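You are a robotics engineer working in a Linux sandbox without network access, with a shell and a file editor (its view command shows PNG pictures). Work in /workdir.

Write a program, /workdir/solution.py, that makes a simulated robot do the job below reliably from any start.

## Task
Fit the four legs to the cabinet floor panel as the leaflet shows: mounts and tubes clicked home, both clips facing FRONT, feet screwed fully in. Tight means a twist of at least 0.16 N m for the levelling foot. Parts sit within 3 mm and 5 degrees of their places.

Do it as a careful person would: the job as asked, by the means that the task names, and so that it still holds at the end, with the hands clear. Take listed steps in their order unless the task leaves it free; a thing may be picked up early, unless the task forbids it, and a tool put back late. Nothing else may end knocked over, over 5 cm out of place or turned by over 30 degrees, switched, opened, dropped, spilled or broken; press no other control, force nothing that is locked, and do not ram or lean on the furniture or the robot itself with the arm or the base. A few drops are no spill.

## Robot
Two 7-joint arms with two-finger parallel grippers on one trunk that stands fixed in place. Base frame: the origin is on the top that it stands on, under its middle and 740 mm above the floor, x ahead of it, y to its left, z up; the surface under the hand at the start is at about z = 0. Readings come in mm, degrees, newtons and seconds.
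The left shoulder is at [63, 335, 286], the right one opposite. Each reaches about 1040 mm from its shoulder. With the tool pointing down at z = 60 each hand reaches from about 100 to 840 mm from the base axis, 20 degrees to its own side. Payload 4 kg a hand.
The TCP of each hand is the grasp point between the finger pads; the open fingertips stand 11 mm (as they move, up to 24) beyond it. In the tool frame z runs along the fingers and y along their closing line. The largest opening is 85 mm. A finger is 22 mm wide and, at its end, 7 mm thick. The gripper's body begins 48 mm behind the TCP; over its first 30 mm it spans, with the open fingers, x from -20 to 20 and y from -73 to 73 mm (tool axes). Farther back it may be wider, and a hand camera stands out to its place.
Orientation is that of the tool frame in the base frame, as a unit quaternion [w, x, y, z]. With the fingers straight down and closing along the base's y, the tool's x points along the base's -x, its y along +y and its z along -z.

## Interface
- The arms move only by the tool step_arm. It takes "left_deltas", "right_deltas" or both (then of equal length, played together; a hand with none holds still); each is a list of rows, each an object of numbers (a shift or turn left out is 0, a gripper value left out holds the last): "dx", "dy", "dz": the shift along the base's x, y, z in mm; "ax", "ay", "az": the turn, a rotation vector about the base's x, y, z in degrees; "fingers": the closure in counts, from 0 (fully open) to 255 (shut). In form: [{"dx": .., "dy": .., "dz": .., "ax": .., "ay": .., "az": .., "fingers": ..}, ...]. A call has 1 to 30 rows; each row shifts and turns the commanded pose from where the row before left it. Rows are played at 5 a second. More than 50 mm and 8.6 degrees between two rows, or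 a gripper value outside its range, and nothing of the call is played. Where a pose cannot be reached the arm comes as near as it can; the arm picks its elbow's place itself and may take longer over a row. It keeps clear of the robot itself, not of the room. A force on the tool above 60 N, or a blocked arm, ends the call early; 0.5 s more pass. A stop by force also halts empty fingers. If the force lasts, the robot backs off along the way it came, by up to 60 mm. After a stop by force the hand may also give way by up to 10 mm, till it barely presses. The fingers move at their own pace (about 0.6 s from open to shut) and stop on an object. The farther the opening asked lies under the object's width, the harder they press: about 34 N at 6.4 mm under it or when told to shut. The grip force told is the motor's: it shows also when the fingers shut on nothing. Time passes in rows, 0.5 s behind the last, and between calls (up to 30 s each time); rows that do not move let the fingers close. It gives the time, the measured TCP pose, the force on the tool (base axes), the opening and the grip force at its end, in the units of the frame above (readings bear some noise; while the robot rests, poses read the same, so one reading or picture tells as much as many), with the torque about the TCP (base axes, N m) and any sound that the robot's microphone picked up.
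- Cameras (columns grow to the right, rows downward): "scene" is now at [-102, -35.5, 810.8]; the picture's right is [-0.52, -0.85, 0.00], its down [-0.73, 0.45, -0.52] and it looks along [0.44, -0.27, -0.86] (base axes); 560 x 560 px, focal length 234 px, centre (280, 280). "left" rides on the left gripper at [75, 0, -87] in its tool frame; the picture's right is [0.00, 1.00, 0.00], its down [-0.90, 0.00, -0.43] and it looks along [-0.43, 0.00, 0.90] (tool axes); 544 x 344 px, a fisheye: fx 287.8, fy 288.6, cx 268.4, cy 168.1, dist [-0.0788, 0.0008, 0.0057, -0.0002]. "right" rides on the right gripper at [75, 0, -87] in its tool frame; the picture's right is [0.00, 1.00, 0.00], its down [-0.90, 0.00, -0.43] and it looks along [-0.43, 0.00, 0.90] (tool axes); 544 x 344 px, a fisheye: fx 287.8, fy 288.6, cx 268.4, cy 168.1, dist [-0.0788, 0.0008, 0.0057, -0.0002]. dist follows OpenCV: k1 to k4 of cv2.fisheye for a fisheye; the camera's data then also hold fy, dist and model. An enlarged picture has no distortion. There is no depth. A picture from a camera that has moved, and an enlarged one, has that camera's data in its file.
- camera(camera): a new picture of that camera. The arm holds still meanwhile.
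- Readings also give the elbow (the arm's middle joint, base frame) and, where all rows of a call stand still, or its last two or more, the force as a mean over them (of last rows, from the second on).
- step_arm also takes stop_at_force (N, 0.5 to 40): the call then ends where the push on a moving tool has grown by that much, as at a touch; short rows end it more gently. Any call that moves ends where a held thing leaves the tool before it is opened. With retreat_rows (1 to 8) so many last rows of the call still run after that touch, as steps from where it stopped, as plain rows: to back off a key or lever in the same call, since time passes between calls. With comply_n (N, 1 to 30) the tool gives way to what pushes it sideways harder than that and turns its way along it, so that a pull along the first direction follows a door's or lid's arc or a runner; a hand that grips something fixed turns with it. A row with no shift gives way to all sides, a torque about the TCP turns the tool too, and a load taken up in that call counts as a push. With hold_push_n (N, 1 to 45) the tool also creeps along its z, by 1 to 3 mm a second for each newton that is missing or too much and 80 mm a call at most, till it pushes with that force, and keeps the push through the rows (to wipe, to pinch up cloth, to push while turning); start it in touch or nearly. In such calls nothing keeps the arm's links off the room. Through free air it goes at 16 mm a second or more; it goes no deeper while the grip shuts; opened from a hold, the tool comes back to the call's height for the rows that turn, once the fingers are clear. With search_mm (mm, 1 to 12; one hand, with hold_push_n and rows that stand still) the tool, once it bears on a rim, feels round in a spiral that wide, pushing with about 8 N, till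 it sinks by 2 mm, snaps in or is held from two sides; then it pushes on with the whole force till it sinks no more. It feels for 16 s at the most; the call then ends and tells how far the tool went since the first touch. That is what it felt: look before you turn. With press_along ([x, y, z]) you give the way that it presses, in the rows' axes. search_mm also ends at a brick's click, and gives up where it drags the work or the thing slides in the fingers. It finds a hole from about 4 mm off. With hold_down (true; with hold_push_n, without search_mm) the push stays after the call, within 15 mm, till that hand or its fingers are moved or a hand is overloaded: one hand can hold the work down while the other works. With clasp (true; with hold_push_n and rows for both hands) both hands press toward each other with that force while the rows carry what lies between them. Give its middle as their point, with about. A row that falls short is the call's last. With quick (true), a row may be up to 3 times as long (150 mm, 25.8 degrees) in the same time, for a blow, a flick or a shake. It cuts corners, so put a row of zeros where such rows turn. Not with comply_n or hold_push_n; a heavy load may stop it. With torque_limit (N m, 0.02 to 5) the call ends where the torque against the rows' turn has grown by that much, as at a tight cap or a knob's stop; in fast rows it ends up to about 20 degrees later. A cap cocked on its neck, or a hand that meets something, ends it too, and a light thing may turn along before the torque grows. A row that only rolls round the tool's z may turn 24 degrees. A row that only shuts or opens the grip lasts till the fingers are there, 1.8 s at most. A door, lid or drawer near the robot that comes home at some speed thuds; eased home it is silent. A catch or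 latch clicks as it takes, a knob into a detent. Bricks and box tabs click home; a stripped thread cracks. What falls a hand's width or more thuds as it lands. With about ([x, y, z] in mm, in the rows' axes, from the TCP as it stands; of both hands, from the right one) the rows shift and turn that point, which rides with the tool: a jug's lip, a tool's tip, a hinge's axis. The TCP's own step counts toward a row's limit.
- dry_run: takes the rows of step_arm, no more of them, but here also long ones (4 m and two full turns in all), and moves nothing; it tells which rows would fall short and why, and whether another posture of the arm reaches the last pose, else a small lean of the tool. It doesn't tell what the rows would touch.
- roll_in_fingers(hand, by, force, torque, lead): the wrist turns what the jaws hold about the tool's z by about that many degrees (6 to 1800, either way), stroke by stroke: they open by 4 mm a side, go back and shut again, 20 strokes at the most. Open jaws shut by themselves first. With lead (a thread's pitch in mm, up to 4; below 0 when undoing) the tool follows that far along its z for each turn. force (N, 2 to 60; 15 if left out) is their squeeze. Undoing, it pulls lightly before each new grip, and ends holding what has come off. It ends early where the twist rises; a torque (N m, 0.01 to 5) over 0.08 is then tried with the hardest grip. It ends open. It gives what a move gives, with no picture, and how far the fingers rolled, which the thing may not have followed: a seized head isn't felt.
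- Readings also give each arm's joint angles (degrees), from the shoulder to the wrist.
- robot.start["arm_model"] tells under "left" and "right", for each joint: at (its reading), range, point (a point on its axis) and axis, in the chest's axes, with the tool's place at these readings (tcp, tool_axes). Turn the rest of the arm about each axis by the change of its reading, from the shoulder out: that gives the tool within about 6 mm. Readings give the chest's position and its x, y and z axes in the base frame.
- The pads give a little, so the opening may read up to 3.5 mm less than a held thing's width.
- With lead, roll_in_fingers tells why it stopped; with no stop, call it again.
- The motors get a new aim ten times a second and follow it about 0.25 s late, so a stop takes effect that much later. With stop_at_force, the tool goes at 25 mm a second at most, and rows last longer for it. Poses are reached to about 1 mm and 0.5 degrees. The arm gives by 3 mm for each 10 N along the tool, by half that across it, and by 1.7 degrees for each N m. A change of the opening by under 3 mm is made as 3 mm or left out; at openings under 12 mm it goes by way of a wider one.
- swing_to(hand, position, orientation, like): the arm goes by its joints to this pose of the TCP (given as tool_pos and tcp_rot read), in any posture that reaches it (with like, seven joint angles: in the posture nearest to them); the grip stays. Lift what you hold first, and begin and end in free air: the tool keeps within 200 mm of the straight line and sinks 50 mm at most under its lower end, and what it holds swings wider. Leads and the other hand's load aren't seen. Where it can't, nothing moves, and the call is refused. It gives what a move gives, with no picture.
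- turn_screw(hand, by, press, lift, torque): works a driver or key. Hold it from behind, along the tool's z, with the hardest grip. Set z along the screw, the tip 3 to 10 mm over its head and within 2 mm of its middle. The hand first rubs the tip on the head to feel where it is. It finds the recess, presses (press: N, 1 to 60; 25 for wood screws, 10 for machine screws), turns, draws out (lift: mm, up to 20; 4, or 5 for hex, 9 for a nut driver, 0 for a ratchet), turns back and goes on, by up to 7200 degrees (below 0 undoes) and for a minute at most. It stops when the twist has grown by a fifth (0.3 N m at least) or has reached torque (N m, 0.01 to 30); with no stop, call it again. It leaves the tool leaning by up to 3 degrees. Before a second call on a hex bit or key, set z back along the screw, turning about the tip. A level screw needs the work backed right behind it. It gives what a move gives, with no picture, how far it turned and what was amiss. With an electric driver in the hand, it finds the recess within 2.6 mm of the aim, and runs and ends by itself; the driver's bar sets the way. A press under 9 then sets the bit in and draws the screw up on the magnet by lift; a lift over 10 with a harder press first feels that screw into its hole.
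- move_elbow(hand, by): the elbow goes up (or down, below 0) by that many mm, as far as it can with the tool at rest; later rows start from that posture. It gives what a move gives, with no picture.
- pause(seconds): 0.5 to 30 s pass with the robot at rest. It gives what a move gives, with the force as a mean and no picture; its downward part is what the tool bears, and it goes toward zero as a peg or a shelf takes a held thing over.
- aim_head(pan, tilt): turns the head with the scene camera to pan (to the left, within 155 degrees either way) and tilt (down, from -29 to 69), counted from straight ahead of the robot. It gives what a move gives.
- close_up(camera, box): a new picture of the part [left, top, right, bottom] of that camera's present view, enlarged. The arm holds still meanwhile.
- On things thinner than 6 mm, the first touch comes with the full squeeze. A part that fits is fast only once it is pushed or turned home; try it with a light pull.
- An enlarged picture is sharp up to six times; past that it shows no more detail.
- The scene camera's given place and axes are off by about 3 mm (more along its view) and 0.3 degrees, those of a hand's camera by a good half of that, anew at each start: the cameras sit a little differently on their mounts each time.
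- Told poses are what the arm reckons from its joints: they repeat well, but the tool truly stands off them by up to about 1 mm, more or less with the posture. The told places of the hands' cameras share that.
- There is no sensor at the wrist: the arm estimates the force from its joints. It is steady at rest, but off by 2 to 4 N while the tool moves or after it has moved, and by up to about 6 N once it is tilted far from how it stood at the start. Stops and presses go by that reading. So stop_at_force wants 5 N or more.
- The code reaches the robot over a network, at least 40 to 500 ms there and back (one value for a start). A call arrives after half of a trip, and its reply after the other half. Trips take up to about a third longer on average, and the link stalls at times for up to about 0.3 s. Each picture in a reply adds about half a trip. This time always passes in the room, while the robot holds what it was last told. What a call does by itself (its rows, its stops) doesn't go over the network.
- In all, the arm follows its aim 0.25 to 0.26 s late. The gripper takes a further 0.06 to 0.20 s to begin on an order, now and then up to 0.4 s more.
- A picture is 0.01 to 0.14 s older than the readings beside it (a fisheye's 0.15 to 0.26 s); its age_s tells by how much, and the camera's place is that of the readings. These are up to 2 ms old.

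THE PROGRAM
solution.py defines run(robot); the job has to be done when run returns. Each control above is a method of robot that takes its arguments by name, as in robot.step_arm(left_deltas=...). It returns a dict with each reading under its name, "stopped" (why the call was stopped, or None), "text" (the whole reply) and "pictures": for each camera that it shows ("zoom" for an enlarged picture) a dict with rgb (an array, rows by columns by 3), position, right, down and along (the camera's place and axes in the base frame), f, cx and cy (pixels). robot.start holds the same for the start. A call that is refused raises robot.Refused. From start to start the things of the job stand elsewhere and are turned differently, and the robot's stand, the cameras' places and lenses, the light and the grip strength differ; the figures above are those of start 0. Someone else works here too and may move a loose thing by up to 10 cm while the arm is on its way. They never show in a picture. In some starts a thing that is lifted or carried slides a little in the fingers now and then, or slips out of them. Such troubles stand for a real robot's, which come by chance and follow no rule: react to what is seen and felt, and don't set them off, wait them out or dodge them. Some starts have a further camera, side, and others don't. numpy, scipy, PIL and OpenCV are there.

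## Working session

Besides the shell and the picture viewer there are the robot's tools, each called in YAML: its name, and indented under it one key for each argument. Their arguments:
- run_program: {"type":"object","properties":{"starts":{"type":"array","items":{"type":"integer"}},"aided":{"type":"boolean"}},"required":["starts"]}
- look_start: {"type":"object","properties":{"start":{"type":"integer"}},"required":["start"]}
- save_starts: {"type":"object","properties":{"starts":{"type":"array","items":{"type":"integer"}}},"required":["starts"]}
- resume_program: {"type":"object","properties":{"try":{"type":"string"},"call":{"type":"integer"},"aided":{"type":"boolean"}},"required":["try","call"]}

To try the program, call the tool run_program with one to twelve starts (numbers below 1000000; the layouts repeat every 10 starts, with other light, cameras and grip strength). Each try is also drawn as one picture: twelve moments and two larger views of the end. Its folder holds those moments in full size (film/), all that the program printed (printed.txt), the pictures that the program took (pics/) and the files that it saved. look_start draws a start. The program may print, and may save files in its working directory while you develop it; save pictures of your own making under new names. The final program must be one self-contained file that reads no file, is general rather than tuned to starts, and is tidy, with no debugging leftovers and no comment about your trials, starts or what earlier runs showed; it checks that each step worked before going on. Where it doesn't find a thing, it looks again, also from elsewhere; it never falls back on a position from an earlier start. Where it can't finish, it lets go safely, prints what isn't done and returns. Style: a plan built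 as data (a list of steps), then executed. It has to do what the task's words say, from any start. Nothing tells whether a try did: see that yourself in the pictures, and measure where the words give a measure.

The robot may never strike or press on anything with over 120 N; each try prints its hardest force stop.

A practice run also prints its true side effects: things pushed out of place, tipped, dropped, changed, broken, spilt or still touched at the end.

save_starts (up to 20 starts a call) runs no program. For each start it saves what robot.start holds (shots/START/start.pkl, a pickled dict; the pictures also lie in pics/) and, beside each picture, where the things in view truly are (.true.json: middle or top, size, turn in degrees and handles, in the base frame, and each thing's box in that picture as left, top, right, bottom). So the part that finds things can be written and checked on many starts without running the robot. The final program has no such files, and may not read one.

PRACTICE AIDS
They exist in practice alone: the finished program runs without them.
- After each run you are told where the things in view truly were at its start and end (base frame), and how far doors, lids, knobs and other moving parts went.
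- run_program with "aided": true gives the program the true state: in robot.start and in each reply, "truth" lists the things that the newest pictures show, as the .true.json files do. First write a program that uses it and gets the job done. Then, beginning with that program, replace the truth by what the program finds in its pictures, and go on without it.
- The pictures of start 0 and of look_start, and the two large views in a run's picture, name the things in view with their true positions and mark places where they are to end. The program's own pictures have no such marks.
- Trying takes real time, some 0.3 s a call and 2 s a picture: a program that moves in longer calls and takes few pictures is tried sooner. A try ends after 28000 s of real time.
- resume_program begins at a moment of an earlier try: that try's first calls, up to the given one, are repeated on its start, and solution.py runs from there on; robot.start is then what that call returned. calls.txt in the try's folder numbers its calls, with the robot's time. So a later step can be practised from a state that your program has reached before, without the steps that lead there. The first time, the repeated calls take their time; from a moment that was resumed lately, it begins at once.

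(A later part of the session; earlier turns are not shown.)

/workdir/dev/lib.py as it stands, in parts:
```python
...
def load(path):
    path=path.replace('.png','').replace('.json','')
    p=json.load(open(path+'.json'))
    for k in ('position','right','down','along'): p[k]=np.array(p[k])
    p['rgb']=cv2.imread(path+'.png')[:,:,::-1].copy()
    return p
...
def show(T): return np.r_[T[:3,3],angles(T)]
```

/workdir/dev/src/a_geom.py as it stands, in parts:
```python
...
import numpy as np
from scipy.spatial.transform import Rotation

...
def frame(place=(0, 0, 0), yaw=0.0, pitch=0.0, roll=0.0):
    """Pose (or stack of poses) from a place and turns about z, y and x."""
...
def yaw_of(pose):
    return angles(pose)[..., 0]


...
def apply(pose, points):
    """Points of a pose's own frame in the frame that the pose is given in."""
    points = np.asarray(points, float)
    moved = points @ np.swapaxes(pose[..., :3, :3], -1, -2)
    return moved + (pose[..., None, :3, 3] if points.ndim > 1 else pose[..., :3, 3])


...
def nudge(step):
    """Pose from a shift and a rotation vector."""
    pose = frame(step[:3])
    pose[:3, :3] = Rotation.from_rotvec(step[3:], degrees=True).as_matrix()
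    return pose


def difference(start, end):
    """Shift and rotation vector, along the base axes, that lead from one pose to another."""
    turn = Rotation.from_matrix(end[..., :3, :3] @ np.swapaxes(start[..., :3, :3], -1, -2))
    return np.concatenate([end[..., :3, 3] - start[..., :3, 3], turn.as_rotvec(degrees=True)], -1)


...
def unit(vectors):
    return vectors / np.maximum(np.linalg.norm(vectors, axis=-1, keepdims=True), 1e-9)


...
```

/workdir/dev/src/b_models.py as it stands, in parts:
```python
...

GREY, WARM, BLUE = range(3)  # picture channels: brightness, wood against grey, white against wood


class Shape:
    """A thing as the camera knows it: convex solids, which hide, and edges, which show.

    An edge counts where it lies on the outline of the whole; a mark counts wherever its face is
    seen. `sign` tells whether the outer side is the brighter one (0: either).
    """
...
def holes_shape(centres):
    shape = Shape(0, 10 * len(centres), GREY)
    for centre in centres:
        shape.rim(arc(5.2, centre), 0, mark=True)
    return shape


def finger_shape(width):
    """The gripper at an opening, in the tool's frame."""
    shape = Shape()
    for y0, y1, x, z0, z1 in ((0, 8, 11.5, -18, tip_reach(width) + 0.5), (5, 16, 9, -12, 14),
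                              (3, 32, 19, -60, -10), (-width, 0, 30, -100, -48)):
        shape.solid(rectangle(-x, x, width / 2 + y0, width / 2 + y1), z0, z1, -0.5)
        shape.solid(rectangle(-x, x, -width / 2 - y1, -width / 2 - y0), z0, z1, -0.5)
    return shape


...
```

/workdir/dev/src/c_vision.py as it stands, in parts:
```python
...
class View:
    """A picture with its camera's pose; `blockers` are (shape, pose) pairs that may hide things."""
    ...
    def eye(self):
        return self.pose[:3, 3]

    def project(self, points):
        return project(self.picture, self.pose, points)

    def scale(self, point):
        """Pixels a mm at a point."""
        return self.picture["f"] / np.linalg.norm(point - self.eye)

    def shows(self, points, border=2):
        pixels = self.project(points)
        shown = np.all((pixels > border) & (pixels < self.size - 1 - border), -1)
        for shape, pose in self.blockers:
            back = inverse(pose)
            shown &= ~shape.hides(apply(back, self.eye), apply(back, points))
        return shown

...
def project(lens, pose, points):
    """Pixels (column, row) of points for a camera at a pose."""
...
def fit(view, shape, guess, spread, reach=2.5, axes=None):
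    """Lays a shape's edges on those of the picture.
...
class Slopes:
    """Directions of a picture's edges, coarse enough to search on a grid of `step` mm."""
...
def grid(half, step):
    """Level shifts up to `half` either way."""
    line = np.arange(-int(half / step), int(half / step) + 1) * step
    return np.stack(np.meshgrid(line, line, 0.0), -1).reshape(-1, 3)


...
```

View /workdir/pics/m1.png

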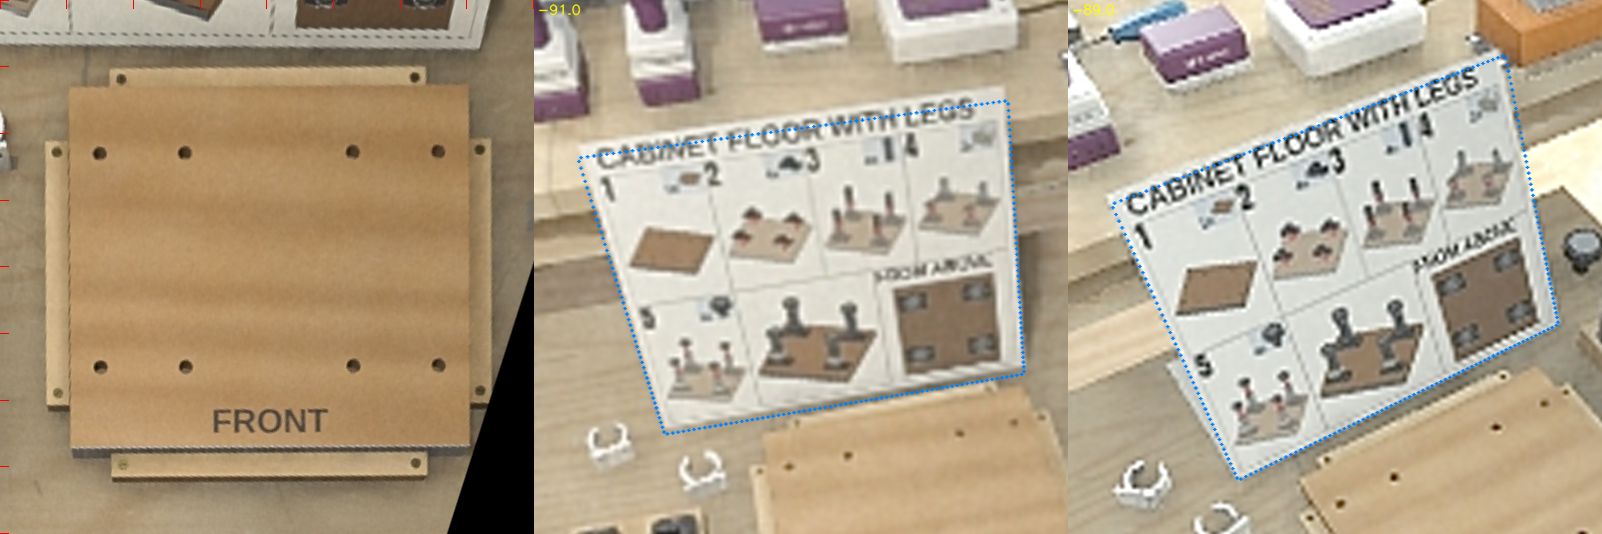

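```bash
cd /workdir/dev; python3 - <<'E'
p='src/b_models.py'; s=open(p).read()
s=s.replace('''def finger_shape(width):''','''def leaflet_shape():
    """The leaflet's face; origin in the middle of its lower edge, x toward its back."""
    shape = Shape(0, 80, BLUE, -1, 8.0)
    corners = np.array([[0, -210, 0], [140, -210, 265], [140, 210, 265], [0, 210, 0.0]])
    face = unit(np.array([-265.0, 0, 140]))
    for start, end in zip(corners, np.roll(corners, -1, 0)):
        shape.line(start, end, face, unit(np.cross(end - start, face)), mark=True)
    return shape


def finger_shape(width):''')
s=s.replace('''GREY, WARM, BLUE = range(3)  # picture channels: brightness, wood against grey, white against wood
''','''GREY, WARM, BLUE = range(3)  # picture channels: brightness, wood against grey, white against wood

# The panel's frame lies on its top, amid the holes, with FRONT toward -x.
PANEL_TOP = 19.0
SITES = {"back left": (80, 95), "back right": (80, -95), "front left": (-80, 95), "front right": (-80, -95)}
HOLES = np.array([(x, y + side) for x, y in SITES.values() for side in (-32, 32)], float)
LETTERING = np.array([(x, y, 0) for x in range(-128, -111) for y in range(-42, 43)], float)
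''')
open(p,'w').write(s)
p='src/c_vision.py'; s=open(p).read()
s=s.rstrip()+'''


def sample(view, points):
    """Brightness at points."""
    at = view.project(points).astype(np.float32)
    return cv2.remap(view.channels[GREY], at.reshape(-1, at.shape[-2], 2), None, cv2.INTER_LINEAR)


def dark_spots(view, centre, half=650, step=1.5):
    """Places at the height of the panel's top where a picture shows a spot of a hole's size."""
    line = np.arange(-half, half, step)
    plane = np.stack(np.meshgrid(centre[0] + line, centre[1] + line, PANEL_TOP), -1)[:, :, 0]
    grey = cv2.GaussianBlur(sample(view, plane), (0, 0), 1.8 / step)
    ring = np.zeros((15, 15), np.uint8)
    cv2.circle(ring, (7, 7), round(9 / step), 1)
    depth = cv2.erode(grey, ring) - grey
    peaks = (depth == cv2.dilate(depth, np.ones((7, 7), np.uint8))) & (depth > 0.15)
    return plane[peaks][view.shows(plane[peaks])]


def find_panel(view):
    """The panel's pose from its holes and its lettering, or None."""
    spots = dark_spots(view, view.eye + view.pose[:3, 2] * view.eye[2])
    gaps = spots[:, None] - spots
    best, most = None, 5
    for a, b in np.argwhere(abs(np.linalg.norm(gaps, axis=2) - 64) < 3):
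        yaw = np.degrees(np.arctan2(gaps[a, b, 0], -gaps[a, b, 1]))
        for x, y in SITES.values():
            holes = apply(frame((spots[a] + spots[b]) / 2, yaw), np.c_[HOLES - (x, y), np.zeros(8)])
            misses = np.linalg.norm(holes[:, None] - spots, axis=2)
            near = misses.min(1) < 10
            if near.sum() > most:
                seen, model = spots[misses.argmin(1)[near]], HOLES[near] @ [1, 1j]
                turn = np.vdot(model - model.mean(), seen[:, :2] @ [1, 1j])
                pose = frame(seen.mean(0), np.angle(turn, deg=True)) @ frame(np.r_[-HOLES[near].mean(0), 0])
                if abs(apply(pose, np.c_[HOLES[near], np.zeros(len(seen))]) - seen).max() < 3.5:
                    best, most = pose, near.sum()
    if best is None:
        return None
    ways = [best, best @ frame(yaw=180)]
    if not all(view.shows(apply(way, LETTERING)).mean() > 0.8 for way in ways):
        return None
    print_marks = [np.median(abs(sample(view, apply(way, LETTERING)) - sample(view, apply(way, LETTERING + (0, 4, 0)))))
                   for way in ways]
    return ways[int(np.argmax(print_marks))] if max(print_marks) > 2 * min(print_marks) else None


def find_leaflet(view, panel):
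    """The pose of the leaflet that stands by the panel, and how well it shows."""
    shape, shifts = leaflet_shape(), grid(100, 8.0)
    slopes = Slopes(view, view.scale(panel[:3, 3]), 8.0)
    poses = [frame(panel[:3, 3] * [1, 1, 0] + (x, y, 0), yaw)
             for x in (0, 200, 400) for y in (-200, 0, 200) for yaw in range(-45, 46, 3)]
    _, pose = max((slopes.best(shape, pose, shifts) for pose in poses), key=lambda item: item[0])
    return fit(view, shape, pose, [10, 10, 0.01, 0.01, 0.01, 3], 16.0)[:2]


def calibrate(views, shape, guess):
    """How the camera truly sits against its told pose, from views of one level thing."""
    sightings = []
    for view in views:
        pose, score, _ = fit(view, shape, guess, [4, 4, 2, 0.3, 0.3, 2], 6.0)
        if score > 0.6:
            sightings.append((view, view.project(apply(pose, shape.table[::5, :3]))))
    if len(sightings) < len(views) - 1:
        return None

    def misses(values):
        points = apply(guess @ frame(values[6:9], values[9]), shape.table[::5, :3])
        seen = [(project(view.picture, view.told @ nudge(values[:6]), points) - pixels).ravel()
                / (view.scale(guess[:3, 3]) * 0.15 * np.sqrt(len(points))) for view, pixels in sightings]
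        return np.concatenate(seen + [values / [1.5, 1.5, 2.5, 0.2, 0.2, 0.2, 9, 9, 0.3, 9]])

    values = least_squares(misses, np.zeros(10)).x
    return nudge(values[:6]), guess @ frame(values[6:9], values[9]), misses(values)

'''
open(p,'w').write(s)
p='src/a_geom.py'; s=open(p).read()
s=s.replace("from scipy.spatial","from scipy.optimize import least_squares\nfrom scipy.spatial")
open(p,'w').write(s)
E
cat > t7.py <<'E'
exec(open('/workdir/dev/lib.py').read())
import pickle
from multiprocessing import Pool
def job(s):
    d=f'/workdir/runs/013_start{s}/'
    truth=json.load(open(d+'truth.json'))
    P=[t for t in truth if 'panel' in t['name']][0]['centre']; Pt=frame((P[0]+5,P[1],19))
    out=f'{s}:'
    zs=sorted(glob.glob(d+'pics/*_zoom.png'))
    t=time.time()
    for f in zs[:3]+sorted(glob.glob(d+'pics/*_right.png'))[1:]:
        r=find_panel(View(load(f)))
        out+=' -' if r is None else ' (%.0f,%.0f,%.1f)'%(r[0,3]-Pt[0,3],r[1,3]-Pt[1,3],yaw_of(r))
    out+=' t%.1f'%(time.time()-t); t=time.time()
    L,sc=find_leaflet(View(load(d+'pics/005_scene.png')),Pt)
    c=apply(L,[96.5,0,0]); lt=[x for x in truth if x['name']=='leaflet' and abs(x['centre'][1]-P[1])<100]
    out+=' | leaf %.2f %s yaw %.1f t%.1f'%(sc,(c[:2]-lt[0]['centre'][:2]).round() if lt else c[:2].round(),yaw_of(L),time.time()-t)
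    legs=[Pt@frame((x,y,0)) for x,y in SITES.values()]
    leg=min(legs,key=lambda l:abs(np.linalg.norm(l[:2,3]-[63,-335])-400))
    r=calibrate([View(load(f)) for f in zs[-4:]],holes_shape([(0,-32),(0,32)]),leg)
    if r: out+='\n    cal %s site %s res %s'%(difference(np.eye(4),r[0]),(r[1][:3,3]-leg[:3,3]),np.linalg.norm(r[2][:-10].reshape(4,-1),axis=1)*.15)
    return out
with Pool(5) as p: print('\n'.join(p.map(job,range(10))))
E
nproc; OMP_NUM_THREADS=1 python3 t7.py
```

```text
2multiprocessing.pool.RemoteTraceback: 
"""
Traceback (most recent call last):
  File "/workdir/dev/t7.py", line 15, in job
    L,sc=find_leaflet(View(load(d+'pics/005_scene.png')),Pt)
                           ~~~~^^^^^^^^^^^^^^^^^^^^^^^^
  File "<string>", line 8, in load
FileNotFoundError: [Errno 2] No such file or directory: '/workdir/runs/013_start7/pics/005_scene.json'
"""

The above exception was the direct cause of the following exception:

Traceback (most recent call last):
  File "/workdir/dev/t7.py", line 23, in <module>
    with Pool(5) as p: print('\n'.join(p.map(job,range(10))))
                                       ~~~~~^^^^^^^^^^^^^^^
FileNotFoundError: [Errno 2] No such file or directory: '/workdir/runs/013_start7/pics/005_scene.json'
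```

```bash
cd /workdir/dev; sed -i "s#load(d+'pics/005_scene.png')#load(sorted(glob.glob(d+'pics/*_scene.png'))[-1])#; s/Pool(5)/Pool(2)/" t7.py; OMP_NUM_THREADS=1 python3 t7.py
```

```text
0: - (-3,0,-0.1) (-3,0,-0.1) (3,-1,-0.1) (2,1,-0.2) - t0.4 | leaf 0.66 [2. 0.] yaw 0.3 t0.4
1: (5,0,0.5) (5,0,0.5) - (2,-1,-0.1) (2,1,-0.4) - t0.3 | leaf 0.66 [ 662. -177.] yaw 0.1 t0.4
    cal [-0.84  0.47 -1.76 -0.07  0.04  0.04] site [ 0.83 -0.02 -0.03] res [0.05 0.05 0.07 0.07]
2: (6,-1,0.3) (6,-1,0.4) - - (-1,-2,0.0) - t0.4 | leaf 0.82 [12. -1.] yaw -0.7 t0.4
    cal [ 0.05 -0.53 -1.63  0.01  0.15  0.06] site [ 0.05 -0.99 -0.01] res [0.11 0.11 0.01 0.08]
3: (-1,-3,0.1) (-1,-4,0.1) - (-1,2,-0.0) (-2,-0,-0.1) - t0.3 | leaf 0.69 [ 0. -3.] yaw -0.1 t0.4
    cal [-0.06 -1.24  0.91  0.01  0.04  0.03] site [-1.52 -0.2   0.03] res [0.21 0.19 0.14 0.17]
4: - (3,-1,0.0) (3,-1,0.0) (2,2,-0.2) (-0,2,-0.1) - t0.3 | leaf 0.73 [ 9. -1.] yaw -0.5 t0.4
    cal [-1.19  0.61  1.49  0.05  0.03  0.05] site [-0.13  1.5   0.01] res [0.24 0.3  0.31 0.3 ]
5: (-6,-1,0.2) (-6,-1,0.2) - (0,-2,-0.3) (-0,4,-0.3) - t0.3 | leaf 0.89 [-3. -0.] yaw 0.3 t0.4
    cal [-0.39  1.03 -0.62  0.16  0.11  0.06] site [-1.2   0.92 -0.03] res [0.15 0.18 0.1  0.07]
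6: (0,1,0.1) (0,1,0.1) - (-2,-4,-0.4) (-3,-2,-0.2) - t0.3 | leaf 0.66 [3. 2.] yaw 0.4 t0.4
    cal [ 1.85  0.21  0.44  0.1   0.03 -0.03] site [-0.74 -1.84  0.  ] res [0.06 0.11 0.04 0.05]
7: (1,3,0.2) (2,4,0.3) (2,4,0.4) (0,4,0.0) (-1,-0,0.0) - t0.3 | leaf 0.89 [6. 3.] yaw 1.0 t0.4
    cal [ 0.21 -0.92  0.98  0.01  0.03  0.02] site [0.65 0.3  0.03] res [0.09 0.11 0.13 0.12]
8: (2,-3,0.2) (2,-3,0.1) - (-2,-3,0.2) (1,-1,0.1) - t0.3 | leaf 0.73 [ 4. -2.] yaw -0.4 t0.4
    cal [-0.14 -0.73 -0.89  0.03 -0.02  0.  ] site [ 1.18 -1.05  0.  ] res [0.17 0.18 0.18 0.18]
9: - - - (-3,1,0.0) - - t0.3 | leaf 0.63 [5. 2.] yaw -0.0 t0.4
    cal [ 0.37 -0.98  1.07  0.07  0.11  0.04] site [-2.   -0.25  0.03] res [0.11 0.14 0.09 0.07]
```

```bash
cd /workdir/dev; cat > t8.py <<'E'
exec(open('/workdir/dev/lib.py').read())
d='/workdir/runs/013_start0/'; Pt=frame((325,-330,19))
legs=[Pt@frame((x,y,0)) for x,y in SITES.values()]
print([np.linalg.norm(l[:2,3]-[63,-335]) for l in legs])
ims=[]
for f in sorted(glob.glob(d+'pics/*_zoom.png'))[-4:]:
    v=View(load(f)); S=holes_shape([(0,-32),(0,32)])
    for leg in legs[:2]:
        p,sc,n=fit(v,S,leg,[4,4,2,.3,.3,2],6.0); print(show(p),sc,n)
E
python3 t8.py
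```

```text
[np.float64(356.32008082621445), np.float64(353.643888678993), np.float64(207.66318884193223), np.float64(203.0369424513677)]
[ 405. -235.   19.    0.   -0.    0.] 0.0 0
[ 406.39 -423.86   18.81   -0.07   -0.      0.01] 0.9983540160204545 32
[ 405. -235.   19.    0.   -0.    0.] 0.0 0
[ 406.05 -424.1    18.78   -0.07    0.01    0.01] 0.9985050741796504 32
[ 405. -235.   19.    0.   -0.    0.] 0.0 0
[ 406.3  -424.11   18.85   -0.03    0.     -0.01] 0.9966978014427632 32
[ 405. -235.   19.    0.   -0.    0.] 0.0 0
[ 406.28 -424.19   19.16   -0.15   -0.     -0.  ] 0.9990113584428172 32
```

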